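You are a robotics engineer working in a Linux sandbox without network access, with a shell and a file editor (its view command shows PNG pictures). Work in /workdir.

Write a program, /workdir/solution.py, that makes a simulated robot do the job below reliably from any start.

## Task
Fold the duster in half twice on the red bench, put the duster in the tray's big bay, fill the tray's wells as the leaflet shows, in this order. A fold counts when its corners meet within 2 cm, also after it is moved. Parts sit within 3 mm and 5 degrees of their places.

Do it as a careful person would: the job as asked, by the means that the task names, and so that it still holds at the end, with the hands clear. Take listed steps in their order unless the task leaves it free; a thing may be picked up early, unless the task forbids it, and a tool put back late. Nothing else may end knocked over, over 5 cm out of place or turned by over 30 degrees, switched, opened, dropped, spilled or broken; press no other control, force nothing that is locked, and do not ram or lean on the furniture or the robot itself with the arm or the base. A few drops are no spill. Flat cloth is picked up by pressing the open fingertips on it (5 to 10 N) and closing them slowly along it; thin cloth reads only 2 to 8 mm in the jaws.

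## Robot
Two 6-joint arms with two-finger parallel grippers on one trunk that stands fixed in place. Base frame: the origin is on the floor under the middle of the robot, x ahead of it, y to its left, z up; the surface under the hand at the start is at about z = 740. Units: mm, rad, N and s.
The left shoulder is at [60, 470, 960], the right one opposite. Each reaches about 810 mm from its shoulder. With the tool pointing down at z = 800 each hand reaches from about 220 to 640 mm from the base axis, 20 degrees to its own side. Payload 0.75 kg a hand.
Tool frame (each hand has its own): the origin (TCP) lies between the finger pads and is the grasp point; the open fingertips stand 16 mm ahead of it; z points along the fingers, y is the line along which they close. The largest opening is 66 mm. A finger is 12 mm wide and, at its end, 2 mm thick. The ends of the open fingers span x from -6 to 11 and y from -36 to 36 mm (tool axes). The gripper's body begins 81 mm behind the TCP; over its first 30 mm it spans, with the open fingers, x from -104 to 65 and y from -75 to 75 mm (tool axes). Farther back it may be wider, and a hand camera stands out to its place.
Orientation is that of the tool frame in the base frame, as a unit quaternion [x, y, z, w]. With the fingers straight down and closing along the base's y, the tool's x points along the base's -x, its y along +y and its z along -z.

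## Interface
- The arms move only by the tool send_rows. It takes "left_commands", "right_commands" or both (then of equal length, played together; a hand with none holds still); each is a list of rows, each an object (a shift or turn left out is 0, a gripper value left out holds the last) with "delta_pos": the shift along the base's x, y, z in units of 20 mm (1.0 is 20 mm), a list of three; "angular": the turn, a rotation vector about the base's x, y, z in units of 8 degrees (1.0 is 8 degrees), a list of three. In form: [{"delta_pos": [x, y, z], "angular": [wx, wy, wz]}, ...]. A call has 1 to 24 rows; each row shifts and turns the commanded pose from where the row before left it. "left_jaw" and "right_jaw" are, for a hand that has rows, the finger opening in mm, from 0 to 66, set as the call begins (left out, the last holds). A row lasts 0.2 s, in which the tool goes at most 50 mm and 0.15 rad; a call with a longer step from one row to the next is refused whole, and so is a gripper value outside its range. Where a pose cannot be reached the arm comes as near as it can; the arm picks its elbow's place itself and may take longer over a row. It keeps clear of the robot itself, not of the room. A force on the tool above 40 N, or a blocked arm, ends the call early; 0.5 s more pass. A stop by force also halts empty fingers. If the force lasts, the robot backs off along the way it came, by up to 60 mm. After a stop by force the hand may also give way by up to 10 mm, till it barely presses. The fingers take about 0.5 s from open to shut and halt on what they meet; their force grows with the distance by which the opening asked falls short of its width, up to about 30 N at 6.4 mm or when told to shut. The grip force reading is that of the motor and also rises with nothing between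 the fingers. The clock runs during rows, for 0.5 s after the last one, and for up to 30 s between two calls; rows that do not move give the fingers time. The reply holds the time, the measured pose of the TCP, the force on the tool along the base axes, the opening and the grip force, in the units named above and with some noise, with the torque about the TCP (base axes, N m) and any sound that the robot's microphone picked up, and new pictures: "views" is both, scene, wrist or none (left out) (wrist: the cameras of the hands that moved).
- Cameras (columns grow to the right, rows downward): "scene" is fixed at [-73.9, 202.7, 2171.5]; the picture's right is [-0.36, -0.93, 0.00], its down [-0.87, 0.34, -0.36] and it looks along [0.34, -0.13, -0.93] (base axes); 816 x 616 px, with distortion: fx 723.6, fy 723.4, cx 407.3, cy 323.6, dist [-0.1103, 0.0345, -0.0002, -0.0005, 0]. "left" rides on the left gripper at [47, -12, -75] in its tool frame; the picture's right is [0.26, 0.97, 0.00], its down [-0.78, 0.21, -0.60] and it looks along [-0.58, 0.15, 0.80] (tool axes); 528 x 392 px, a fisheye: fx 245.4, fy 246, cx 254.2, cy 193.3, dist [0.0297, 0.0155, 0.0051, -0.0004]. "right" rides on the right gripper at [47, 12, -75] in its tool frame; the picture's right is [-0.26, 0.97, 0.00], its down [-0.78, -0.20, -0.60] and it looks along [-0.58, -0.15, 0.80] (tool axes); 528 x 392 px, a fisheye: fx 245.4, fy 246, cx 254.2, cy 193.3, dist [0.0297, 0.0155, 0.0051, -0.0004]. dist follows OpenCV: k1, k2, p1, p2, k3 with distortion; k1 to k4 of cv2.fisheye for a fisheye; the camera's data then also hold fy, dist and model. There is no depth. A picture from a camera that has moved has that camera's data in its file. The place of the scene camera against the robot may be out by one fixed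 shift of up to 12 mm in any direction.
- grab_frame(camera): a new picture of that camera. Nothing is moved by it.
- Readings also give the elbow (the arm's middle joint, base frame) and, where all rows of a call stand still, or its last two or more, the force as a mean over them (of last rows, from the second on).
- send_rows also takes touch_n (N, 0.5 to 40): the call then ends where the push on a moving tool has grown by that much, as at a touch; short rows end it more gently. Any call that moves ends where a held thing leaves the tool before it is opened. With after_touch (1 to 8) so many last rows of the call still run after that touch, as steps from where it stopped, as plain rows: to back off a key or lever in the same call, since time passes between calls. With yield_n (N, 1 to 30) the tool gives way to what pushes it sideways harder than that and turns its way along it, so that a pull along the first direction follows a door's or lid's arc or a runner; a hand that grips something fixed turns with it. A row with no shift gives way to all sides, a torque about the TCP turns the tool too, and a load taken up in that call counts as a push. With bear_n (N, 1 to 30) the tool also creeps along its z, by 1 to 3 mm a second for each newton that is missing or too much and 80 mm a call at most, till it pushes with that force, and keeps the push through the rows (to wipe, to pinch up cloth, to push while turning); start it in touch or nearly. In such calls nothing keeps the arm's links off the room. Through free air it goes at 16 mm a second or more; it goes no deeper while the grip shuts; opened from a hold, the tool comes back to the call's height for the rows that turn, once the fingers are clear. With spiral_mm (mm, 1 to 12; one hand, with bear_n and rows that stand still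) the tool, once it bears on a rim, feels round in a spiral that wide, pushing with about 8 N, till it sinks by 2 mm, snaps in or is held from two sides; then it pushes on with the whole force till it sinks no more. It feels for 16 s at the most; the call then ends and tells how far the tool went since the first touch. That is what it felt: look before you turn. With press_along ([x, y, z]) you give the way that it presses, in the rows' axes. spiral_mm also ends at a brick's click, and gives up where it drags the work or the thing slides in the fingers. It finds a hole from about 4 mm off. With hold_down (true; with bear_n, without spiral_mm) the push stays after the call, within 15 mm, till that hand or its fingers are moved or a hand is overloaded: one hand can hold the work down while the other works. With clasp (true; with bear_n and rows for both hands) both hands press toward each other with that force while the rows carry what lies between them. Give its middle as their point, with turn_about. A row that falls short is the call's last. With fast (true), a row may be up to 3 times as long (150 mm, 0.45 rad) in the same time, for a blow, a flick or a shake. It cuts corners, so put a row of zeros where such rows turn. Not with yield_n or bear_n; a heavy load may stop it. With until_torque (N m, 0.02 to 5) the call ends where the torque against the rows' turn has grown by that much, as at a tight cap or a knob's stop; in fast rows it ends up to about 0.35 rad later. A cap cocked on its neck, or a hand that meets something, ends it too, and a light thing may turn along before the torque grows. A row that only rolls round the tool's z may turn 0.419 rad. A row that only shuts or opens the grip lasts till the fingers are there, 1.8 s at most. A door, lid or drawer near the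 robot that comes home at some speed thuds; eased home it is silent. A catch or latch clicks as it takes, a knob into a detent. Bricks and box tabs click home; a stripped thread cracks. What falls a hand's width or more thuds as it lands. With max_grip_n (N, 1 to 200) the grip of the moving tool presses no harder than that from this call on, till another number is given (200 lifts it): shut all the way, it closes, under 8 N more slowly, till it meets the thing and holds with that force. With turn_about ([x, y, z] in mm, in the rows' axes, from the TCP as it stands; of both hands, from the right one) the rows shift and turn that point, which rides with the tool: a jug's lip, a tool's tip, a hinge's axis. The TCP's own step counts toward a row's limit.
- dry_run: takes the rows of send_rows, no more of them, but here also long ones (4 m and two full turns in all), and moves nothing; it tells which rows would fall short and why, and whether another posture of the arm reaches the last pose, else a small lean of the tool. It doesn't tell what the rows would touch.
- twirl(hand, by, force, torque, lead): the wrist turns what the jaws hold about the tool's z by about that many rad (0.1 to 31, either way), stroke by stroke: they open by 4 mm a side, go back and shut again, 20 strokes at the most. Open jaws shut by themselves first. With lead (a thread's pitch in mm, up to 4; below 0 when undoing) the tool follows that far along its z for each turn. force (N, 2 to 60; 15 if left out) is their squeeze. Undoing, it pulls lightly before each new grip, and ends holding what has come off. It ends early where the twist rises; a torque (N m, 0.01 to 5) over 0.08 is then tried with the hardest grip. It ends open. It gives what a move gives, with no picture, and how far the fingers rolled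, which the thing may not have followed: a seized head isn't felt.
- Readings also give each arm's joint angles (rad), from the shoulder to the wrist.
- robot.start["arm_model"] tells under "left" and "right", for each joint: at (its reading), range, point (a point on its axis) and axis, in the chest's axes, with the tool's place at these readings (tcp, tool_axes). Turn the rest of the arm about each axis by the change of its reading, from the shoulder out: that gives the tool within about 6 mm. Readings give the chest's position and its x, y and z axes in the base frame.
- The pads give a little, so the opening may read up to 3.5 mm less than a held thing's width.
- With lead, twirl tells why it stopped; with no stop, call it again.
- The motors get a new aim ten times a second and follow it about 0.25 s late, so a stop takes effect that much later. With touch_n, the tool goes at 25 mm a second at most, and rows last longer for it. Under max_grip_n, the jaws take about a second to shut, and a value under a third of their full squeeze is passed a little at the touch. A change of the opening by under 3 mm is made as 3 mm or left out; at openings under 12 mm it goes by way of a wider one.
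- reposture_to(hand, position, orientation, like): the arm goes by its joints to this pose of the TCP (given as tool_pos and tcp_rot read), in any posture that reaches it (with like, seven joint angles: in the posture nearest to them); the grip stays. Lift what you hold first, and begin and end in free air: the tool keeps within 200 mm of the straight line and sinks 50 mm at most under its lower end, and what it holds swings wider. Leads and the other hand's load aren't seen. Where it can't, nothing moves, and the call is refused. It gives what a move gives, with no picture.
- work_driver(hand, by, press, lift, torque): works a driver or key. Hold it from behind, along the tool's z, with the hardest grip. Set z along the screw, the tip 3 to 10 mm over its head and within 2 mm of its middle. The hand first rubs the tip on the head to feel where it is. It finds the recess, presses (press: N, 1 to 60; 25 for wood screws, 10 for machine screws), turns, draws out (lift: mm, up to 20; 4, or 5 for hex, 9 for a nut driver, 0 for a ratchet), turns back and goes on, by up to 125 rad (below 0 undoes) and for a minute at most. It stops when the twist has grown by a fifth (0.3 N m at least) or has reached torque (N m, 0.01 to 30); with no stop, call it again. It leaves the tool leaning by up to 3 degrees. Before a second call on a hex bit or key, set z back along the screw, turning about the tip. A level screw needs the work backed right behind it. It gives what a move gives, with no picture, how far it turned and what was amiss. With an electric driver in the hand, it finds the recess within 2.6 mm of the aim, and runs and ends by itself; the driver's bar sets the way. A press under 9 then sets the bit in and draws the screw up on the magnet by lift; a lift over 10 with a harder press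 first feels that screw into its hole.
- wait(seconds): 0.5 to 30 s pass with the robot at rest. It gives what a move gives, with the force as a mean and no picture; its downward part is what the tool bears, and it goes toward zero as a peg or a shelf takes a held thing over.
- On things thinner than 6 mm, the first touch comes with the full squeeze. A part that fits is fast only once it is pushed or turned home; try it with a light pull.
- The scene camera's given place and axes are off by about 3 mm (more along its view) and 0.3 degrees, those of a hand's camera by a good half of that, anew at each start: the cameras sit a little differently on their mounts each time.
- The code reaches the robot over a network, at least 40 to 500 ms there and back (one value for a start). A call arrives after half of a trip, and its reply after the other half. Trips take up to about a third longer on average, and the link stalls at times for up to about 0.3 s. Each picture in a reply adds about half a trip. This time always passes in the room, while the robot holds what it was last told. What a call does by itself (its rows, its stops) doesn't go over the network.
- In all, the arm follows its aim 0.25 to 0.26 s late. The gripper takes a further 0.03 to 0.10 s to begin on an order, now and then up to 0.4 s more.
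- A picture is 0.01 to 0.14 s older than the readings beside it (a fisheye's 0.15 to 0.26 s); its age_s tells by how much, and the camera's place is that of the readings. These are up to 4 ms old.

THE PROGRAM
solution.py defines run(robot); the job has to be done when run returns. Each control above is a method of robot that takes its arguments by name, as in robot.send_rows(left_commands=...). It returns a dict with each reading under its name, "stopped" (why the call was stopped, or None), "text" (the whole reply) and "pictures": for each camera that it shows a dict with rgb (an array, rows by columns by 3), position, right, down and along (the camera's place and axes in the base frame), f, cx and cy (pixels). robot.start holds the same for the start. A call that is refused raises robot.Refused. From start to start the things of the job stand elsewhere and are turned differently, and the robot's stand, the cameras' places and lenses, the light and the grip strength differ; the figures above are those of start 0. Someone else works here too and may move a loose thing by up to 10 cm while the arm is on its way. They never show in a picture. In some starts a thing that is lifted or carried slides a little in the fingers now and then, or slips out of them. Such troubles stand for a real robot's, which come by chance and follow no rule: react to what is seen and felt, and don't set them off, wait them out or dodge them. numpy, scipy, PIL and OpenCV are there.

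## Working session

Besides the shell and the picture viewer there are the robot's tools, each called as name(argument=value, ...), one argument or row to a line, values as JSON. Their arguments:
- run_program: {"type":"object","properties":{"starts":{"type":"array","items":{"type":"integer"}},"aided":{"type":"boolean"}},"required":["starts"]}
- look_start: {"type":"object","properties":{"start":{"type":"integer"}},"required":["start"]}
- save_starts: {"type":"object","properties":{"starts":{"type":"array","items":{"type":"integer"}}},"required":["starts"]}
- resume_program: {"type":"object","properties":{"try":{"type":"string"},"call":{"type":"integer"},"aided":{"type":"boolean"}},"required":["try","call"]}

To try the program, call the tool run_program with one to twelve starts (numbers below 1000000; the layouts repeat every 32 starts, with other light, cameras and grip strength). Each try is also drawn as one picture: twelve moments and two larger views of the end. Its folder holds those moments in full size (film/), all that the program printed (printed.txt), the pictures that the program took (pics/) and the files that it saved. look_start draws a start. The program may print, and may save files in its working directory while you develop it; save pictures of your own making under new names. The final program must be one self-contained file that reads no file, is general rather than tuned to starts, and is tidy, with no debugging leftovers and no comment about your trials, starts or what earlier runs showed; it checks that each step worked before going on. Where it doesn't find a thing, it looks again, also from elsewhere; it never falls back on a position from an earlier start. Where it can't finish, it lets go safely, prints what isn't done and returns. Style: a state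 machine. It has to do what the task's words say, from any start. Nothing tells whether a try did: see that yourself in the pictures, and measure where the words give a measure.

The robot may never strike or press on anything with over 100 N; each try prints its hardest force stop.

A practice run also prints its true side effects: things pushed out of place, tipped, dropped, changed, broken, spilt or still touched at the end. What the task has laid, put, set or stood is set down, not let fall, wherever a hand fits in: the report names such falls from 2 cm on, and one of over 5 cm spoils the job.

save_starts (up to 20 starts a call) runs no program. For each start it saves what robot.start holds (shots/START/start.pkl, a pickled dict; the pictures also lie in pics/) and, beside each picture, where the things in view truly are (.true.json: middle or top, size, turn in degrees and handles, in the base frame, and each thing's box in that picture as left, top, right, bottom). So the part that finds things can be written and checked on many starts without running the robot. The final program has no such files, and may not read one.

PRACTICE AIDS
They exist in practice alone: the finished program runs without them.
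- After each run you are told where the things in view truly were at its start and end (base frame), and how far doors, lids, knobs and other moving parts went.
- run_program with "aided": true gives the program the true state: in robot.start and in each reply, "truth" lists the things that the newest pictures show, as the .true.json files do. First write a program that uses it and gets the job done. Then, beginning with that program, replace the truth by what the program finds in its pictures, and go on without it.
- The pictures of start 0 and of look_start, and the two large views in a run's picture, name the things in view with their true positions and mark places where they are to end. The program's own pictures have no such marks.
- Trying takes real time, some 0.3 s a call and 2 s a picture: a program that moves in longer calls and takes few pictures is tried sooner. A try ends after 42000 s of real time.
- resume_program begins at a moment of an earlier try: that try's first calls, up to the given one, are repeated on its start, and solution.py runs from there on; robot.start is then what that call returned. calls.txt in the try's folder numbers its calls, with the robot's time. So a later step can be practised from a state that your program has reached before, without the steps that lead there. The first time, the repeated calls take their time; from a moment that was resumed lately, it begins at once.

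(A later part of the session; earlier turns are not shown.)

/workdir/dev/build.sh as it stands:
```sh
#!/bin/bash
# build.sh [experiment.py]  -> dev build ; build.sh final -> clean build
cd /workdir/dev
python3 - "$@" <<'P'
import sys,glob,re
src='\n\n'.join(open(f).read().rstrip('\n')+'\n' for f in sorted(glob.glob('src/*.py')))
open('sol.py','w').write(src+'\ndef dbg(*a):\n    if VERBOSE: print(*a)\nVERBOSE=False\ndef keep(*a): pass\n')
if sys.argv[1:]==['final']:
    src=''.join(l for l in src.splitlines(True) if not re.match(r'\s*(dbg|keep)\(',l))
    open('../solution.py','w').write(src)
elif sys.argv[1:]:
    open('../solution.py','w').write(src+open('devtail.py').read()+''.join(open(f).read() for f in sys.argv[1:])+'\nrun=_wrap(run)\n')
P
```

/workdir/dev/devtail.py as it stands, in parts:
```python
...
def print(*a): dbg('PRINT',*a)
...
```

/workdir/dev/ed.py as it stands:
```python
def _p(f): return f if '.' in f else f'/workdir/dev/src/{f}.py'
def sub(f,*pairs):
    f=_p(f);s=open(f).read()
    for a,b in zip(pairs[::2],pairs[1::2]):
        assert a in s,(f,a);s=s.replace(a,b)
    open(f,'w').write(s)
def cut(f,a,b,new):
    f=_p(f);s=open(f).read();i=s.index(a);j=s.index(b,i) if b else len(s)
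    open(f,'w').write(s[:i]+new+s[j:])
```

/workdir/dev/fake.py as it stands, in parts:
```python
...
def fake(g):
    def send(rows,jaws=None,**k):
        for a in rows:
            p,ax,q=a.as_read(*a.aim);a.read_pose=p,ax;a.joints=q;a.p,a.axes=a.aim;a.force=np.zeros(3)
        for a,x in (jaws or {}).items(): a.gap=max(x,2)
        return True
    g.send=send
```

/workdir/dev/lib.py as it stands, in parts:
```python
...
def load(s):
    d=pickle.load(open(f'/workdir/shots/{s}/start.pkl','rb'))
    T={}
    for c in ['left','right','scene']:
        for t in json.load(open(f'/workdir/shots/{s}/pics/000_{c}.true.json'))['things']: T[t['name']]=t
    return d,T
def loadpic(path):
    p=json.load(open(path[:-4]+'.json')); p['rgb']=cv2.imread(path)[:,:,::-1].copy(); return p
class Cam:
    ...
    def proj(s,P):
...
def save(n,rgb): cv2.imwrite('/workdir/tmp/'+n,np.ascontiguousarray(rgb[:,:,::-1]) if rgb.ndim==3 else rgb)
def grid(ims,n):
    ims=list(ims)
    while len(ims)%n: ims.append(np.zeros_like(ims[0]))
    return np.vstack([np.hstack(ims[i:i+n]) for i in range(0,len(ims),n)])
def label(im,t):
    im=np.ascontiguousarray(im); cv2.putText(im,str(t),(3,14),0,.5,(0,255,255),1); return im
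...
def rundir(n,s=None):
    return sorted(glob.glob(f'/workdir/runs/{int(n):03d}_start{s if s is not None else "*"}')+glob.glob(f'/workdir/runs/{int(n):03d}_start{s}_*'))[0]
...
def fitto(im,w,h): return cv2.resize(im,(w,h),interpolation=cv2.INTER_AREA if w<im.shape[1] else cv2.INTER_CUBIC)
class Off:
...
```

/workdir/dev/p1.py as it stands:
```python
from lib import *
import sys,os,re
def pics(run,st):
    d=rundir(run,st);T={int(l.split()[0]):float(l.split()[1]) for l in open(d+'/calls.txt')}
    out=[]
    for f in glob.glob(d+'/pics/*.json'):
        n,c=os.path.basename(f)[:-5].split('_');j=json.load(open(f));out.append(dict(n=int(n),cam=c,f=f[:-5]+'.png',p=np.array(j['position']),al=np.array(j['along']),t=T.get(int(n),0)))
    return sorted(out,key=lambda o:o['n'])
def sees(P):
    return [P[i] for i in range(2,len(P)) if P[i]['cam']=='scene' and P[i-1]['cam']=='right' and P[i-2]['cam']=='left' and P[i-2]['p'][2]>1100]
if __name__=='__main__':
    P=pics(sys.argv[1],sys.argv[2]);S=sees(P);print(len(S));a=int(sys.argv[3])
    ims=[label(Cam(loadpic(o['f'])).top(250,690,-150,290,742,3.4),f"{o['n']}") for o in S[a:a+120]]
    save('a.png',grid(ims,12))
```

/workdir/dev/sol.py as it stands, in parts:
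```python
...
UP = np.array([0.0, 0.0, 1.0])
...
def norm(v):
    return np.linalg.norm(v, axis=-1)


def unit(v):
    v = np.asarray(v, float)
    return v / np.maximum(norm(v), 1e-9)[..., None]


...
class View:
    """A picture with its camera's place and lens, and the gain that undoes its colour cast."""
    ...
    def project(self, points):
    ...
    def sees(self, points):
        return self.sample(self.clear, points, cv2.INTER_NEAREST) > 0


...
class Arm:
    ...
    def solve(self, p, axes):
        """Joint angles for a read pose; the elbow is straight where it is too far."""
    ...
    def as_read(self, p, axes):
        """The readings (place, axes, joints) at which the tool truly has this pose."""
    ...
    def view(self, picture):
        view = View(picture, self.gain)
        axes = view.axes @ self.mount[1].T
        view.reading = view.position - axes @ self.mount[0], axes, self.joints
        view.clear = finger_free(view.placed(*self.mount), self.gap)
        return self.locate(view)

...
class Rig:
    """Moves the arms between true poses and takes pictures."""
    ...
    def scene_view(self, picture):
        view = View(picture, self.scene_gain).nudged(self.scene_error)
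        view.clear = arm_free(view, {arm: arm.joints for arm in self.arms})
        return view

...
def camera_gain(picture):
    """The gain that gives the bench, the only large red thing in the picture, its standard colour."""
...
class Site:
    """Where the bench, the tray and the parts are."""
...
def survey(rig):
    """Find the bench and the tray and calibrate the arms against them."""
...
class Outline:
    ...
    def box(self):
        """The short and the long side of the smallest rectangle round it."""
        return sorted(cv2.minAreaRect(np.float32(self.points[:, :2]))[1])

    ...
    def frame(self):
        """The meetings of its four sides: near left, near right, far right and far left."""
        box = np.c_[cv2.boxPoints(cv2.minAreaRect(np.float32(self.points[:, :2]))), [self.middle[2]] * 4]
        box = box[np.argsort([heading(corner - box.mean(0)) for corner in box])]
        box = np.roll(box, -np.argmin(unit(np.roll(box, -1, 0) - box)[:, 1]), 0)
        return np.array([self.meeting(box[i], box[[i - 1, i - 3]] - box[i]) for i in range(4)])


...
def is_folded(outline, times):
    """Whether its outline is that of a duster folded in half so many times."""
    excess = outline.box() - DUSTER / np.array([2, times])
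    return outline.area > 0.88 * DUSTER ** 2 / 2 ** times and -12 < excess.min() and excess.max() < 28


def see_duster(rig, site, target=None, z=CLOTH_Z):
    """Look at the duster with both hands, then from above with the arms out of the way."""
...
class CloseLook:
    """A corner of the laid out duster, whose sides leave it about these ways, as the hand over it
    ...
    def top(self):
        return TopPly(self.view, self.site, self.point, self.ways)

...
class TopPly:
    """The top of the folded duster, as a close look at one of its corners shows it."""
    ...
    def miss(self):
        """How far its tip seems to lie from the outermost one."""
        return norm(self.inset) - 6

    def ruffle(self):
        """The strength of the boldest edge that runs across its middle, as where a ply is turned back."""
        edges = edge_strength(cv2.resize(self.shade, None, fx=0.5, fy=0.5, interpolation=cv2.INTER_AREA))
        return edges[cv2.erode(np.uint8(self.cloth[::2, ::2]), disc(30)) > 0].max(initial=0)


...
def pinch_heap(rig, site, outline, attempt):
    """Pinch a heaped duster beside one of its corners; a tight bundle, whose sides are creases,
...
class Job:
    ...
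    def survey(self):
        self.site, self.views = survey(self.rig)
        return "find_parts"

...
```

View /workdir/tmp/a.png

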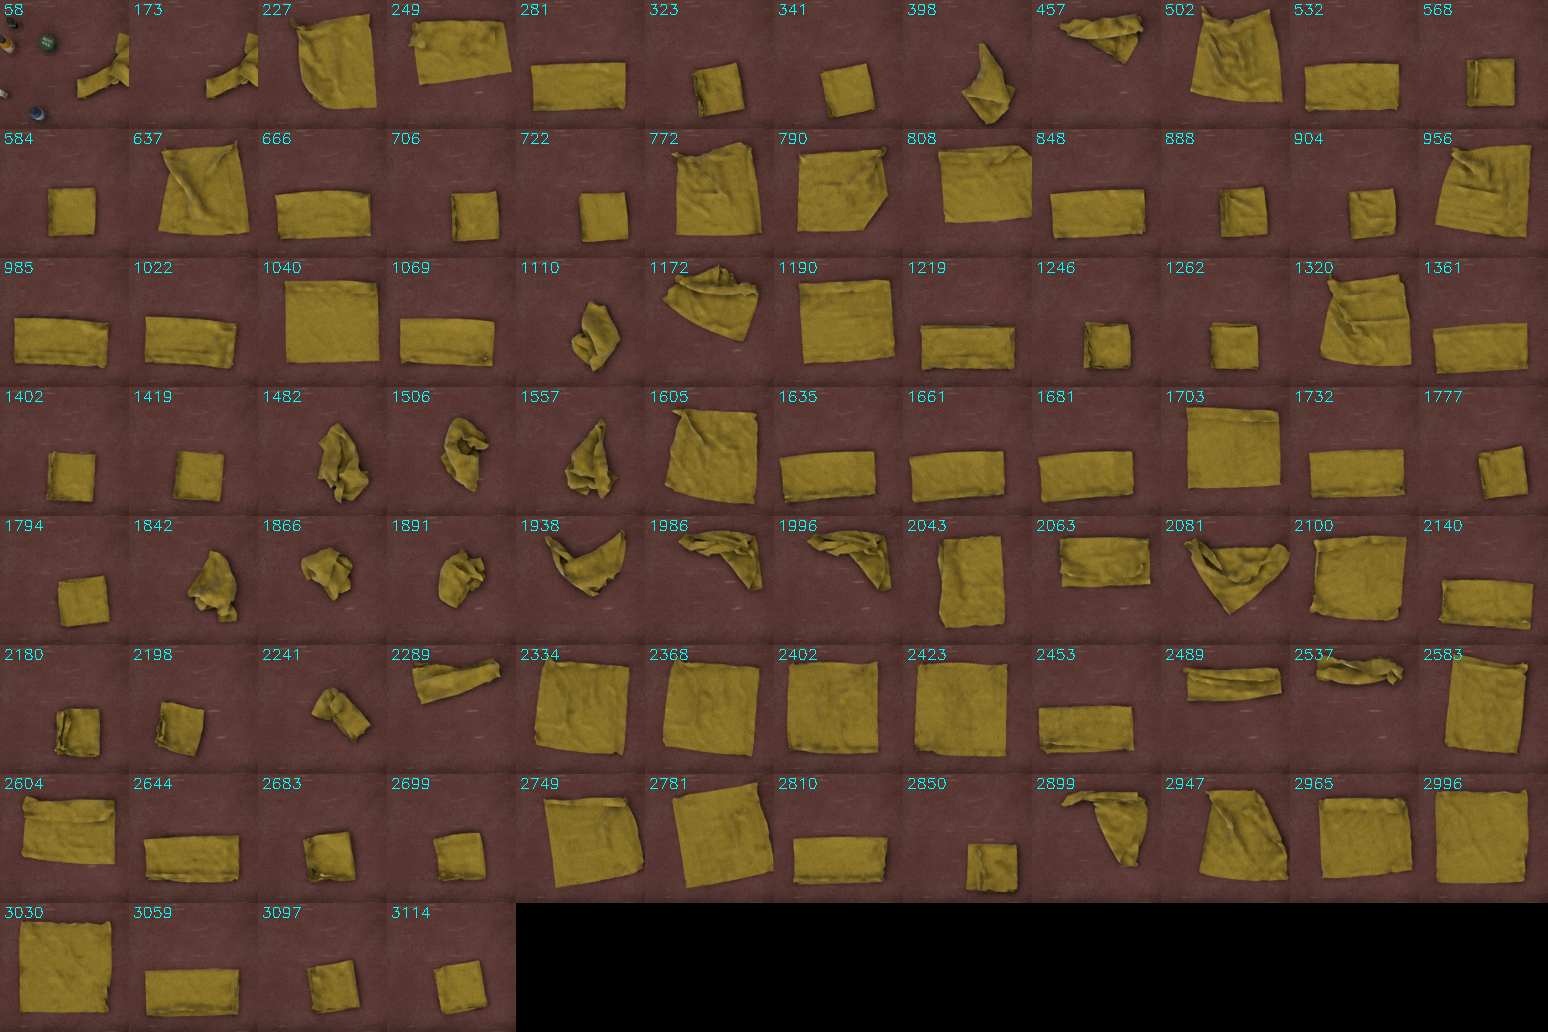

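```bash
cd /workdir/dev; cat > p5.py <<'E'
from p1 import *
P=pics('064',253);d=rundir('064',253)
calls=[l.split() for l in open(d+'/calls.txt')]
g=[c for c in calls if c[3]=='grab_frame'];Q=[o for o in P if o['n']>0]
M={int(c[0]):o for c,o in zip(g,Q)};N={o['n']:k for k,o in M.items()}
for a,b in((1069,1110),(2810,2850)):
    for k in range(N[b]-16,N[b]+1):
        o=M.get(k);print(k,calls[k-1][1],'%.1f'%(float(calls[k-1][1])-float(calls[k-2][1])),(o['n'],o['cam'],o['p'],o['al']) if o else '')
    print()
last=0
for k,o in M.items():
    if o['n']-k!=last: print((k,o['n']-k-last),end=' ');last=o['n']-k
E
python3 p5.py; grep -n "no room" -B14 -A6 /workdir/runs/063_start236/log.txt | cut -c1-220
```

```text
1047 2266.5 1.4 
1048 2272.7 6.2 
1049 2272.8 0.1 (1096, 'left', array([268. , -12.7, 836.4]), array([ 0.95,  0.12, -0.28]))
1050 2277.7 4.9 
1051 2277.8 0.1 (1098, 'left', array([260.5,   7.4, 849.7]), array([ 0.92,  0.06, -0.4 ]))
1052 2280.3 2.5 
1053 2282.1 1.8 
1054 2286.3 4.2 
1055 2290.8 4.5 
1056 2295.0 4.2 
1057 2296.6 1.6 
1058 2301.5 4.9 
1059 2305.5 4.0 
1060 2305.6 0.1 (1107, 'left', array([ 420.5,  327.9, 1138.5]), array([ 0.13, -0.83, -0.54]))
1061 2305.8 0.2 (1108, 'right', array([ 417.8, -232. , 1140.3]), array([ 0.13,  0.82, -0.56]))
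1062 2309.9 4.1 
1063 2310.0 0.1 (1110, 'scene', array([ 126. , -187.7, 1925.2]), array([ 0.32,  0.1 , -0.94]))

2787 6138.8 1.3 
2788 6140.3 1.5 
2789 6141.8 1.5 
2790 6143.3 1.5 
2791 6144.7 1.4 
2792 6146.4 1.7 
2793 6152.6 6.2 
2794 6152.7 0.1 (2841, 'left', array([281.4, -21.4, 863.5]), array([ 0.82,  0.19, -0.54]))
2795 6157.3 4.6 
2796 6157.4 0.1 (2843, 'left', array([263.4, -26.2, 863. ]), array([ 0.81,  0.24, -0.54]))
2797 6159.6 2.2 
2798 6163.8 4.2 
2799 6168.1 4.3 
2800 6168.2 0.1 (2847, 'left', array([ 420.3,  327.1, 1138.3]), array([ 0.13, -0.83, -0.54]))
2801 6168.3 0.1 (2848, 'right', array([ 418.8, -232.8, 1139.5]), array([ 0.13,  0.82, -0.56]))
2802 6172.4 4.1 
2803 6172.5 0.1 (2850, 'scene', array([ 126. , -187.7, 1925.2]), array([ 0.32,  0.1 , -0.94]))

(5, 1) (15, 1) (19, 1) (25, 1) (29, 1) (33, 2) (37, 1) (40, 1) (44, 1) (47, 1) (53, 1) (59, 1) (61, 1) (66, 1) (71, 1) (77, 1) (85, 1) (89, 1) (95, 1) (105, 1) (108, 1) (117, 1) (127, 1) (135, 1) (142, 1) (158, 2) (177, 2) (192, 2) (212, 2) (232, 1) (242, 1) (262, 1) (274, 1) (299, 1) (316, 1) (336, 1) (375, 1) (411, 1) (485, 1) (512, 1) (660, 1) (841, 1) 413-[662] REC {"tag": "strip", "C": [[320.0, -87.0, 741.0], [323.0, -85.0, 743.0], [313.0, 221.0, 743.0], [317.0, 223.0, 744.0]], "margin": 34.0}
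414-[666]    edge left [-0.  1.  0.]
415-[666]    edge right [ 0.1 -3.5  0. ]
416-[668]    press [('l', 13, np.float64(2.4), np.float64(746.5)), ('r', 10, np.float64(2.4), np.float64(741.4))]
417-[670]    scoop [('l', 0, 35, array([-0.5, -1.3,  4.5]), array([-6., 15., 13.]), ''), ('r', 1, 2, array([-1.4, -1.1, -0.6]), array([-5., -5., 10.]), '')]
418-[674]    squeeze [4.0, 2.5]
419-[675]    scooped [2.0, 2.5] [array([349.4, -48.7, 751.1]), array([450. , -57.1, 750.3])]
420-[676]    go [(2.0, array([355., -18., 800.]), 5, 37), (2.5, array([457., -14., 811.]), 2, 15)]
421-[677]    near corner [312.1  67.4 742. ] [-9.7  7.7  0. ] 4.30
422-[677] REC {"tag": "over", "C": [[324.0, -28.0, 797.0], [334.0, -20.0, 808.0], [311.0, 63.0, 743.0], [314.0, 65.0, 744.0]], "ends": [312.1, 67.4, 742.0], "blunt": [4.3], "gaps": [2.0, 2.5], "a": 4}
423-[678]    go [(2.0, array([348.,  -8., 801.]), 11, 43), (2.5, array([450.,  -1., 802.]), 9, 7)]
424-[679]    near corner [312.   71.1 742. ] [-0.1  3.6  0. ] 4.34
425-[679] REC {"tag": "over", "C": [[319.0, -20.0, 795.0], [327.0, -11.0, 806.0], [311.0, 68.0, 743.0], [314.0, 69.0, 744.0]], "ends": [312.0, 71.1, 742.0], "blunt": [4.3], "gaps": [2.0, 2.5], "a": 3}
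426-[679] REC {"tag": "again", "C": [[319.0, -20.0, 795.0], [327.0, -11.0, 806.0], [311.0, 68.0, 743.0], [314.0, 69.0, 744.0]], "ends": [312.0, 71.1, 742.0]}
427:[679] PRINT fold_again: the hands have no room to hold the duster there
428-[680]    >> stopped in row 17 (right hand): the force on the tool passed its limit at 42 N (the readings are from after the stop) (hand on the other arm); the commanded pose is now the measured one
429-[682] STATE read_duster None call 682 t 1541
430-[682] PRINT Not done: the duster is not folded and in the big bay; the beeswax tin is not in its well; the soap bottle is not in its well; the oil bottle is not in its well; the cork rubber is not in its well; the cr
```

```bash
cd /workdir/dev; cat fake.py; cat src/35_survey.py; sed -i 's/for a,b in((1069,1110),(2810,2850))/for a,b in((1986,1996),(1661,1681))/; /^last=0/,$d' p5.py; python3 p5.py; ls /workdir/shots | tr '\n' ' '
```

```text
from p1 import *
def fake(g):
    def send(rows,jaws=None,**k):
        for a in rows:
            p,ax,q=a.as_read(*a.aim);a.read_pose=p,ax;a.joints=q;a.p,a.axes=a.aim;a.force=np.zeros(3)
        for a,x in (jaws or {}).items(): a.gap=max(x,2)
        return True
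    g.send=send
class Site:
    """Where the bench, the tray and the parts are."""

    def __init__(self, bench, tray):
        self.bench, self.tray = bench, tray
        self.parts = {}
        self.filled = []

    def with_tray(self, place):
        site = copy.copy(self)
        site.tray = place
        return site

    def on_bench(self, x, y, z=BENCH_Z):
        return to_world(self.bench, (x, y, z))

    def on_tray(self, x, y, z=TRAY_PLATE_Z):
        return to_world(self.tray, (x, y, z))

    @property
    def front(self):
        """The x of the bench's near edge."""
        return self.on_bench(-BENCH_SIZE[0] / 2, -self.bench[1])[0]

    @property
    def lane(self):
        """The y at which the duster is worked on: beside the tray, where both hands reach."""
        return max(45.0, to_world(self.tray, TRAY_OUTER_EDGES[:, 0])[:, 1].max() + DUSTER / 2 + 20)

    @property
    def hem(self):
        """The x at which the duster's near hem is laid: on the bench and clear of the robot."""
        return max(self.front + 25, 312.0)

    @property
    def strip_y(self):
        """Where the once folded duster is laid for both hands to reach its right end."""
        return 200 - 0.4 * self.hem

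    def floor(self, p):
        """The height of the surface under a place."""
        p = to_local(self.tray, p)
        if outside_by(p, *BIG_BAY) < 0:
            return TRAY_FLOOR_Z
        return TRAY_PLATE_Z if outside_by(p, 0, 0, *TRAY_SIZE) < 0 else BENCH_Z

    def tray_block(self, x, y, length, width, top):
        return Block((*self.on_tray(x, y)[:2], self.tray[2]), (length, width), top)

    def fixtures(self):
        """The tray, its plate of wells, and the space behind it, where the leaflet slopes back."""
        return [Block(self.tray, TRAY_SIZE, TRAY_RIM_Z, (BIG_BAY, WELL_BAY)),
                self.tray_block(*WELL_BAY, TRAY_PLATE_Z - 3)] + [
            self.tray_block(420 + back, 0, 400, 660, BENCH_Z + top) for back, top in ((0, 100), (25, 190), (50, 285))]

    def blocks(self, but=None):
        return self.fixtures() + [part.block() for name, part in self.parts.items() if name != but]


def take_views(rig, poses):
    poses = {arm: [pose] for arm, pose in poses.items() if pose is not None}
    if poses:
        rig.move(poses, speed=220, rest=2)
    return [(arm, rig.look(arm)) for arm in poses]


def calibration_tour(rig, site):
    """Pairs of poses, spread over where the hands will work, that face the landmarks."""
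    wells, bay = site.on_tray(-110, 0), site.on_tray(30, 0)
    near_left, far_left = site.on_bench(-300, 600), site.on_bench(300, 600)
    middle = site.on_bench(-330, 0)
    left = [((-250, 130, 930), wells), ((-120, 200, 1010), wells), ((-240, 420, 920), near_left),
            ((-80, 480, 920), near_left), ((60, 440, 930), far_left), ((-40, 260, 900), middle),
            ((-290, 300, 900), middle), ((-300, 560, 900), far_left), ((0, 300, 900), far_left)]
    right = [((-150, -110, 880), wells), ((-40, -100, 880), wells), ((-170, 0, 840), wells),
             ((-130, 90, 850), wells), ((-160, 230, 890), wells), ((-30, 250, 900), wells),
             ((20, 60, 870), wells), ((-190, 60, 960), bay), ((-140, 340, 920), bay)]
    for (a, a_target), (b, b_target) in zip(left, right):
        yield {rig.left: rig.left.gazing(site.on_bench(*a), a_target),
               rig.right: rig.right.gazing(site.on_tray(*b), b_target)}


def survey(rig):
    """Find the bench and the tray and calibrate the arms against them."""
    views = []
    for rounds in ([(370, 270, -45), (340, 440, 20)], [(440, 230, 0), (300, 350, -80)]):
        for x, y, yaw in rounds:
            views += take_views(rig, {arm: arm.eased(np.array([x, arm.side * y, 1040.0]),
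                                                     arm.side * yaw * DEG) for arm in rig.arms})
        views += take_views(rig, {arm: arm.rest for arm in rig.arms})
        scene = rig.overview()
        seen = [scene, scene] + [view for _, view in views]
        site = Site(find_bench(seen), find_tray(seen))
        dbg("coarse", site.bench, site.tray)
        if site.bench is None or site.tray is None:
            continue
        for poses in calibration_tour(rig, site):
            views += take_views(rig, poses)
        site.bench, site.tray, misses = calibrate(rig, scene, views, site.bench, site.tray)
        dbg("fine", site.bench, site.tray, misses * 10, rig.scene_error, rig.left.error, rig.right.error)
        keep("calib", site.bench, site.tray, rig.scene_error, rig.left.error, rig.right.error)
        if np.percentile(misses, 75) < 0.6:
            return site, [arm.locate(view) for arm, view in views]
    raise Trouble("the bench and the tray were not found")
1933 4267.0 6.2 
1934 4268.8 1.8 
1935 4271.9 3.1 
1936 4272.0 0.1 (1983, 'left', array([ 421.4,  325.3, 1137.5]), array([ 0.13, -0.84, -0.53]))
1937 4272.1 0.1 (1984, 'right', array([ 419. , -230.7, 1140.6]), array([ 0.13,  0.82, -0.56]))
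1938 4276.2 4.1 
1939 4276.3 0.1 (1986, 'scene', array([ 126. , -187.7, 1925.2]), array([ 0.32,  0.1 , -0.94]))
1940 4281.2 4.9 
1941 4281.3 0.1 (1988, 'right', array([416. , -75. , 881.9]), array([ 0.49,  0.52, -0.7 ]))
1942 4282.6 1.3 
1943 4284.4 1.8 
1944 4288.3 3.9 
1945 4292.3 4.0 
1946 4292.4 0.1 (1993, 'left', array([ 419.7,  327.3, 1135.8]), array([ 0.13, -0.83, -0.54]))
1947 4292.6 0.2 (1994, 'right', array([ 418.3, -232.8, 1140.7]), array([ 0.14,  0.81, -0.56]))
1948 4296.7 4.1 
1949 4296.8 0.1 (1996, 'scene', array([ 126. , -187.7, 1925.2]), array([ 0.32,  0.1 , -0.94]))

1618 3517.3 0.1 (1665, 'left', array([271.9, 339.5, 891.8]), array([ 0.72, -0.02, -0.7 ]))
1619 3518.4 1.1 
1620 3519.9 1.5 
1621 3521.7 1.8 
1622 3521.8 0.1 (1669, 'left', array([277.5, 339.7, 853.3]), array([ 0.72, -0.01, -0.69]))
1623 3523.5 1.7 
1624 3523.6 0.1 (1671, 'left', array([254.7, 374.9, 865.7]), array([ 0.71, -0.14, -0.69]))
1625 3525.0 1.4 
1626 3526.4 1.4 
1627 3528.7 2.3 
1628 3530.3 1.6 
1629 3530.4 0.1 (1676, 'left', array([247.3, 375.2, 892.6]), array([ 0.73, -0.17, -0.66]))
1630 3534.8 4.4 
1631 3534.9 0.1 (1678, 'left', array([ 421. ,  326.9, 1135.2]), array([ 0.13, -0.83, -0.55]))
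1632 3535.1 0.2 (1679, 'right', array([ 417.9, -233.6, 1138.9]), array([ 0.14,  0.82, -0.56]))
1633 3539.2 4.1 
1634 3539.3 0.1 (1681, 'scene', array([ 126. , -187.7, 1925.2]), array([ 0.32,  0.1 , -0.94]))

0 1 10 11 12 13 14 15 16 17 18 19 2 20 21 22 23 24 25 26 27 28 29 3 30 31 4 5 6 7 8 9 
```

```bash
cd /workdir/dev; ./build.sh; cat > rp.py <<'E'
from p1 import *
import sol,types
from fake import fake
class Re:
    "offline rig for a try of a clean build, calibrated from its pictures"
    def __init__(s,run,st):
        s.P=P=pics(run,st);d=load(st%32)[0]
        s.rig=g=sol.Rig(types.SimpleNamespace(start=d));fake(g)
        for o in P[:3]:
            gain=sol.camera_gain(loadpic(o['f']))
            if o['cam']=='scene': g.scene_gain=gain
            else: getattr(g,o['cam']).gain=gain
        s.i=3;g.look=lambda a:s.next(a.name);g.overview=lambda:s.next('scene')
        f=f'/workdir/tmp/cal_{run}_{st}.pkl'
        if not os.path.exists(f):
            site,_=sol.survey(g);pickle.dump((site.bench,site.tray,g.scene_error,g.left.error,g.right.error),open(f,'wb'))
        b,t,g.scene_error,g.left.error,g.right.error=pickle.load(open(f,'rb'));s.site=sol.Site(b,t)
    def seek(s,n): s.i=next(i for i,o in enumerate(s.P) if o['n']>=n)
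    def next(s,cam=None):
        o=s.P[s.i];s.i+=1;assert cam in(None,o['cam']),(cam,o['n']);p=loadpic(o['f'])
        if o['cam']=='scene':
            for a in s.rig.arms: a.joints=a.as_read(*a.aim)[2]
            return s.rig.scene_view(p)
        a=getattr(s.rig,o['cam']);v=sol.View(p);ax=v.axes@a.mount[1].T;q=v.position-ax@a.mount[0]
        a.joints=a.solve(q,ax);a.gap=66;return a.view(p)
    def see(s,o):
        s.i=next(i for i,x in enumerate(s.P) if x['n']==o)-2;return sol.see_duster(s.rig,s.site)
if __name__=='__main__':
    for st in sys.argv[2:]:
        r=Re(sys.argv[1],int(st));print(st,r.site.bench,r.site.tray,flush=True)
E
export OMP_NUM_THREADS=1; (python3 rp.py 064 253 246 247 248 249 250 & python3 rp.py 064 252 251 254 255 256 257; wait)
```

```text
252 [593.51  -2.53  -0.01] [ 470.03 -307.33   -0.01]
253 [587.67 -99.69  -0.  ] [ 464.83 -405.33   -0.  ]
251 [595.36 -99.53  -0.  ] [ 473.15 -405.09   -0.  ]
246 [591.22  52.08  -0.  ] [ 468.6  -253.27   -0.  ]
247 [643.82  -3.94  -0.01] [ 517.81 -308.49   -0.01]
254 [592.72   2.53   0.  ] [ 471.52 -303.2     0.  ]
248 [583.06   9.79   0.01] [ 463.67 -296.35    0.01]
255 [590.93   4.45   0.01] [ 471.05 -302.35    0.01]
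249 [589.67 -51.    -0.  ] [ 466.12 -355.92   -0.  ]
256 [591.03   5.01   0.  ] [ 470.57 -301.16    0.  ]
250 [593.78  -3.44  -0.  ] [ 470.26 -308.63   -0.  ]
257 [584.49   8.85   0.01] [ 466.49 -298.28    0.01]
```

```bash
cd /workdir/dev; cat > rp2.py <<'E'
from rp import *
from sol import *
out=[]
for st in map(int,sys.argv[1:]):
    r=Re('064',st);S=[o['n'] for o in sees(r.P)];site=r.site
    for n in S:
        i=next(i for i,x in enumerate(r.P) if x['n']==n)
        if not(r.P[i+1]['cam']=='left' and r.P[i+1]['n']==n+2 and r.P[i+1]['p'][2]<885): continue
        try: O=r.see(n)
        except Trouble: continue
        if not is_folded(O,2): continue
        F=O.frame();W=unit(F[[3,1]]-F[0]);v=r.next();top=TopPly(v,site,F[0],W);b=CloseLook(v,site,F[0],W).blunt
        m2=np.nan;v2=v
        if r.P[r.i]['cam']=='left' and r.P[r.i]['n']==n+4: v2=r.next();m2=TopPly(v2,site,F[0],W).miss()
        crop=lambda v:cv2.getRectSubPix(v.rgb,(130,110),tuple(map(float,v.project(F[0]+W.sum(0)*10+UP*6))))
        acc=n==S[-2]
        print(st,n,'ACC' if acc else '   ','box %.1f miss %.1f m2 %.1f blunt %.1f ruf %.0f'%(max(O.box()),top.miss(),m2,b,top.ruffle()*1000),flush=True)
        out.append((st,n,acc,crop(v),crop(v2),top.miss(),m2))
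pickle.dump(out,open('/workdir/tmp/pk_%s.pkl'%sys.argv[1],'wb'))
E
export OMP_NUM_THREADS=1; (python3 rp2.py 246 247 248 249 250 253 > ../tmp/o1 & python3 rp2.py 251 252 254 255 256 257 > ../tmp/o2; wait); cat ../tmp/o1 ../tmp/o2
```

```text
246 195     box 165.1 miss 13.7 m2 20.4 blunt 3.4 ruf 8
246 470 ACC box 164.2 miss 9.4 m2 16.8 blunt 1.2 ruf 17
247 332 ACC box 163.8 miss 10.7 m2 16.1 blunt 0.9 ruf 17
248 317     box 163.3 miss 16.4 m2 20.9 blunt 2.8 ruf 9
248 692     box 165.0 miss 9.9 m2 21.9 blunt 1.9 ruf 13
248 1484 ACC box 164.6 miss 7.8 m2 nan blunt 0.9 ruf 13
249 402     box 163.4 miss 17.7 m2 nan blunt 0.8 ruf 15
249 1012     box 162.1 miss 10.4 m2 nan blunt -0.5 ruf 11
250 290     box 164.7 miss 16.0 m2 nan blunt 0.8 ruf 10
250 433     box 163.6 miss 22.5 m2 29.9 blunt 1.8 ruf 16
250 618     box 169.0 miss 22.6 m2 nan blunt 4.6 ruf 21
250 884     box 162.9 miss 4.8 m2 10.1 blunt 1.4 ruf 19
253 341     box 164.5 miss 21.2 m2 nan blunt 2.4 ruf 12
253 584     box 162.6 miss 20.9 m2 26.8 blunt 2.8 ruf 16
253 904     box 163.7 miss 14.9 m2 20.5 blunt 1.2 ruf 17
253 1262     box 162.0 miss 19.3 m2 23.4 blunt 0.7 ruf 12
253 1419     box 162.9 miss 18.3 m2 26.8 blunt 1.4 ruf 11
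253 2198     box 165.5 miss 46.7 m2 57.7 blunt 3.8 ruf 24
253 2699     box 163.4 miss 36.2 m2 40.8 blunt 4.7 ruf 8
253 3114     box 163.6 miss 10.9 m2 16.5 blunt 1.5 ruf 15
251 336     box 166.2 miss 15.3 m2 nan blunt 5.9 ruf 16
251 525     box 163.6 miss 10.4 m2 12.7 blunt 3.1 ruf 13
252 398 ACC box 163.9 miss 11.7 m2 nan blunt 4.6 ruf 11
254 416     box 166.4 miss 26.1 m2 29.1 blunt 8.3 ruf 15
Traceback (most recent call last):
  File "/workdir/dev/rp2.py", line 12, in <module>
    F=O.frame();W=unit(F[[3,1]]-F[0]);v=r.next();top=TopPly(v,site,F[0],W);b=CloseLook(v,site,F[0],W).blunt
                                                                             ~~~~~~~~~^^^^^^^^^^^^^^^
  File "/workdir/dev/sol.py", line 1193, in __init__
    raise Trouble("the duster's corner is not where it should be")
sol.Trouble: the duster's corner is not where it should be
```

```bash
cd /workdir/dev; python3 - <<'E'
from ed import *
sub('rp2.py',"v=r.next();top=TopPly(v,site,F[0],W);b=CloseLook(v,site,F[0],W).blunt\n","v=r.next()\n        if norm(v.tool[0]-F[0])>70: print(st,n,'nopeek',O.box());continue\n        top=TopPly(v,site,F[0],W);b=CloseLook(v,site,F[0],W).blunt\n",
"acc=n==S[-2]","acc=r.P[-1]['n']-n<420 and n in S[-2:]", "        if not(r.P[i+1]['cam']=='left' and r.P[i+1]['n']==n+2 and r.P[i+1]['p'][2]<885): continue\n","","if norm(v.tool[0]-F[0])>70:","if r.P[i+1]['n']!=n+2: continue\n        if norm(v.tool[0]-F[0])>70:")
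E
export OMP_NUM_THREADS=1; (python3 rp2.py 246 247 248 249 250 253 > ../tmp/o1 & python3 rp2.py 251 252 254 255 256 257 > ../tmp/o2; wait); cat ../tmp/o1 ../tmp/o2; python3 - <<'E'
from lib import *
D=pickle.load(open('/workdir/tmp/pk_246.pkl','rb'))+pickle.load(open('/workdir/tmp/pk_251.pkl','rb'))
save('a.png',grid([label(fitto(np.hstack(d[3:5]),520,220),'%d %.0f %.0f'%(d[0],d[5],d[6])) for d in sorted(D,key=lambda d:d[0]) if d[2]],3))
E
```

```text
246 195     box 165.1 miss 13.7 m2 20.4 blunt 3.4 ruf 8
246 470 ACC box 164.2 miss 9.4 m2 16.8 blunt 1.2 ruf 17
247 332 ACC box 163.8 miss 10.7 m2 16.1 blunt 0.9 ruf 17
248 317     box 163.3 miss 16.4 m2 20.9 blunt 2.8 ruf 9
248 546 nopeek [165.31248474121094, 178.37689208984375]
248 692     box 165.0 miss 9.9 m2 21.9 blunt 1.9 ruf 13
248 892 nopeek [159.57952880859375, 169.4674072265625]
248 1065 nopeek [167.57061767578125, 168.53271484375]
248 1484 ACC box 164.6 miss 7.8 m2 nan blunt 0.9 ruf 13
249 402     box 163.4 miss 17.7 m2 nan blunt 0.8 ruf 15
249 737 nopeek [165.4788818359375, 173.03402709960938]
249 1012 ACC box 162.1 miss 10.4 m2 nan blunt -0.5 ruf 11
250 290     box 164.7 miss 16.0 m2 nan blunt 0.8 ruf 10
250 433     box 163.6 miss 22.5 m2 29.9 blunt 1.8 ruf 16
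250 618 nopeek [166.9907684326172, 168.98623657226562]
250 884 ACC box 162.9 miss 4.8 m2 10.1 blunt 1.4 ruf 19
253 341     box 164.5 miss 21.2 m2 nan blunt 2.4 ruf 12
253 584     box 162.6 miss 20.9 m2 26.8 blunt 2.8 ruf 16
253 722 nopeek [160.91470336914062, 166.51242065429688]
253 904     box 163.7 miss 14.9 m2 20.5 blunt 1.2 ruf 17
253 1262     box 162.0 miss 19.3 m2 23.4 blunt 0.7 ruf 12
253 1419     box 162.9 miss 18.3 m2 26.8 blunt 1.4 ruf 11
253 1794 nopeek [161.6221466064453, 167.0303497314453]
253 2198     box 165.5 miss 46.7 m2 57.7 blunt 3.8 ruf 24
253 2699     box 163.4 miss 36.2 m2 40.8 blunt 4.7 ruf 8
253 2850 nopeek [165.24549865722656, 173.54782104492188]
253 3114 ACC box 163.6 miss 10.9 m2 16.5 blunt 1.5 ruf 15
251 336     box 166.2 miss 15.3 m2 nan blunt 5.9 ruf 16
251 525 ACC box 163.6 miss 10.4 m2 12.7 blunt 3.1 ruf 13
252 398     box 163.9 miss 11.7 m2 nan blunt 4.6 ruf 11
254 416     box 166.4 miss 26.1 m2 29.1 blunt 8.3 ruf 15
254 726 nopeek [170.3378143310547, 178.98983764648438]
254 863 nopeek [166.70745849609375, 179.37451171875]
254 1171 nopeek [163.0736083984375, 175.6022491455078]
254 1827     box 164.9 miss 18.2 m2 22.9 blunt 2.5 ruf 15
254 1979 ACC box 162.4 miss 12.1 m2 19.2 blunt 0.6 ruf 14
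255 305 ACC box 162.6 miss 11.7 m2 nan blunt 3.3 ruf 10
256 847     box 166.1 miss 25.1 m2 30.1 blunt 10.6 ruf 19
256 1326 nopeek [166.4495391845703, 168.9486846923828]
256 1536     box 161.9 miss 22.7 m2 34.0 blunt 0.9 ruf 22
256 1964 ACC box 162.7 miss 7.7 m2 nan blunt 2.6 ruf 18
257 242     box 164.8 miss 11.7 m2 17.2 blunt 7.0 ruf 12
257 753 ACC box 166.0 miss 9.3 m2 14.2 blunt 2.0 ruf 10
```

View /workdir/tmp/a.png

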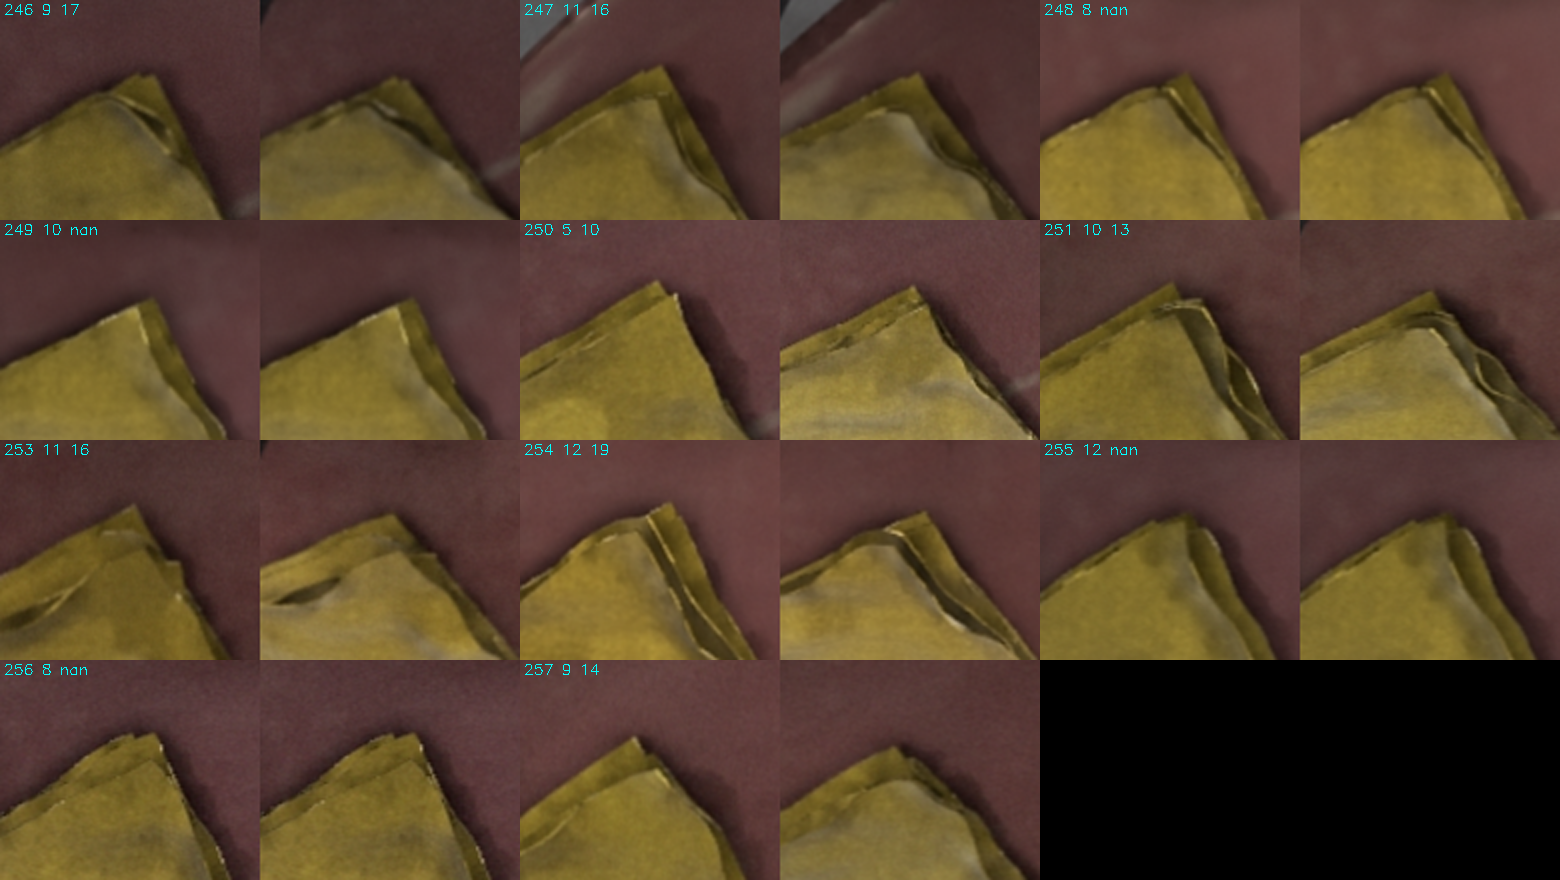

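```bash
cd /workdir/dev; cat > rp3.py <<'E'
from rp import *
from sol import *
D=pickle.load(open('/workdir/tmp/pk_251.pkl','rb'))
ims=[fitto(d[3],528,392) for d in D if d[0]==252]
P=pics('064',252);print([(o['n'],o['cam']) for o in P if 396<o['n']<435])
for o in P:
    if 410<o['n']<432 and o['cam']=='right' and o['p'][2]>1000:
        c=Cam(loadpic(o['f']));ims.append(fitto(cv2.getRectSubPix(c.rgb,(176,130),tuple(map(float,c.proj([500,-290,755])))),528,392));break
r=Re('064',253);O=r.see(1986);sol.VERBOSE=True
for att in (4,5,6):
    r.seek(1988)
    try: pinch_heap(r.rig,r.site,O,att)
    except Exception as e: print(repr(e))
    a=r.rig.right;p,ax,q=a.as_read(*a.aim);print(att,p+ax@a.mount[0],(ax@a.mount[1])[:,2])
r.seek(1988);ims.append(r.next().rgb)
save('a.png',grid(ims,3))
E
python3 rp3.py | cut -c1-200; cat > rp4.py <<'E'
from lib import *
import sol,itertools,os
from sol import *
rows=[]
for run,sts in(('063',range(226,238)),('062',[214])):
  for st in sts:
    o=Off(run,st)
    for x in o.l.S:
        if x[2]=='peek' and (len(x)<7 or x[6]==0):
            F,C=np.array(x[3]),np.array(x[4]);v=o.view(x[0]);W=unit(F[[3,1]]-F[0]);t=TopPly(v,o.site,F[0],W)
            try:b=CloseLook(v,o.site,F[0],W).blunt
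            except Trouble: continue
            rows.append((norm(C[:,None]-C).max(),t.miss(),b,t.ruffle()*1000,st))
R=np.array(rows);R=R[(R[:,1]<16)&(R[:,3]<20)];print(R[np.argsort(R[:,2])])
E
python3 rp4.py
```

```text
[(398, 'scene'), (400, 'left'), (403, 'right'), (405, 'right'), (420, 'left'), (421, 'right'), (423, 'scene'), (426, 'left'), (428, 'left'), (433, 'left')]
first grip right [515.91 -71.33 742.  ] 30
   press [('r', 0, np.float64(0.3), np.float64(731.8))]
   press [('r', 0, np.float64(0.2), np.float64(727.9))]
   press [('r', 0, np.float64(0.2), np.float64(723.9))]
   press [('r', 0, np.float64(0.2), np.float64(720.0))]
   press [('r', 0, np.float64(0.2), np.float64(716.2))]
AssertionError(('right', 1993))
4 [ 464.62 -125.45  796.36] [ 0.52  0.55 -0.65]
first grip right [456.96 -31.81 742.  ] 36
Trouble('the duster is not where it was')
5 [414.57 -76.49 875.35] [ 0.48  0.51 -0.71]
first grip right [515.91 -71.33 742.  ] 42
   press [('r', 0, np.float64(0.3), np.float64(731.8))]
   press [('r', 0, np.float64(0.2), np.float64(727.9))]
   press [('r', 0, np.float64(0.2), np.float64(723.9))]
   press [('r', 0, np.float64(0.2), np.float64(720.0))]
   press [('r', 0, np.float64(0.2), np.float64(716.2))]
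AssertionError(('right', 1993))
6 [ 464.62 -125.45  796.36] [ 0.52  0.55 -0.65]
[[ 27.68   4.63  -2.72  12.67 233.  ]
 [ 16.12  11.49  -0.37  15.9  236.  ]
 [ 17.61  11.61   0.06  18.63 214.  ]
 [ 20.62  12.34   0.34  12.69 234.  ]
 [ 17.15  13.7    0.38  15.96 237.  ]
 [ 16.31   3.92   0.39   9.07 237.  ]
 [ 17.    12.79   0.4   19.   237.  ]
 [ 18.49  11.2    0.66   9.04 233.  ]
 [ 12.08   5.41   0.73  14.39 229.  ]
 [ 18.03  15.08   0.84   8.87 214.  ]
 [ 15.78  10.4    0.95  16.13 229.  ]
 [ 18.55   8.77   1.27  15.09 229.  ]
 [ 18.28  13.31   1.39  11.8  237.  ]
 [ 18.    14.62   1.41  15.81 234.  ]
 [ 21.21  11.46   1.51  11.93 231.  ]
 [ 13.64  10.28   1.53   9.61 231.  ]
 [ 10.25   6.9    1.55  10.12 229.  ]
 [ 18.79  10.35   1.62  14.03 229.  ]
 [ 17.61  11.56   1.8    9.76 214.  ]
 [ 11.18   2.85   2.17  16.1  237.  ]
 [ 10.05   7.87   2.18  13.2  214.  ]
 [ 12.08   6.78   2.26  12.14 226.  ]
 [  8.6    3.19   2.37  12.97 237.  ]
 [ 11.79   4.12   2.56  12.55 230.  ]
 [ 15.1    3.6    2.57  12.19 226.  ]
 [ 14.28   4.12   2.57  13.21 230.  ]
 [ 11.18   9.26   2.65  15.54 214.  ]
 [ 11.22   9.4    2.68  12.33 235.  ]
 [ 11.79   8.77   2.71  16.31 214.  ]
 [ 23.22  11.27   2.75  10.94 226.  ]
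 [ 14.56  14.7    3.07  16.08 230.  ]
 [ 19.13  14.41   3.17  13.24 237.  ]
 [ 15.17  14.3    3.26  12.68 229.  ]
 [ 12.     7.89   3.74  17.81 231.  ]
 [ 24.92   6.81   4.04  14.46 233.  ]
 [ 10.34   4.98   4.24  17.07 230.  ]
 [ 11.4    5.51   4.32  10.01 235.  ]
 [ 18.06  11.92   4.65  13.36 232.  ]
 [ 20.45  13.85   5.13  12.71 234.  ]
 [ 17.15  12.03   5.6   14.33 227.  ]
 [ 23.35   8.76   5.74  15.21 233.  ]
 [ 14.7    9.88   6.49  18.87 231.  ]
 [ 12.21   9.69   6.63  13.97 227.  ]
 [ 12.88   9.51   6.71  14.   227.  ]
 [ 11.45   9.53   7.38  18.33 231.  ]
 [ 29.09  15.02   7.56  13.26 233.  ]
 [ 16.67  15.26   7.82  11.17 231.  ]]
```

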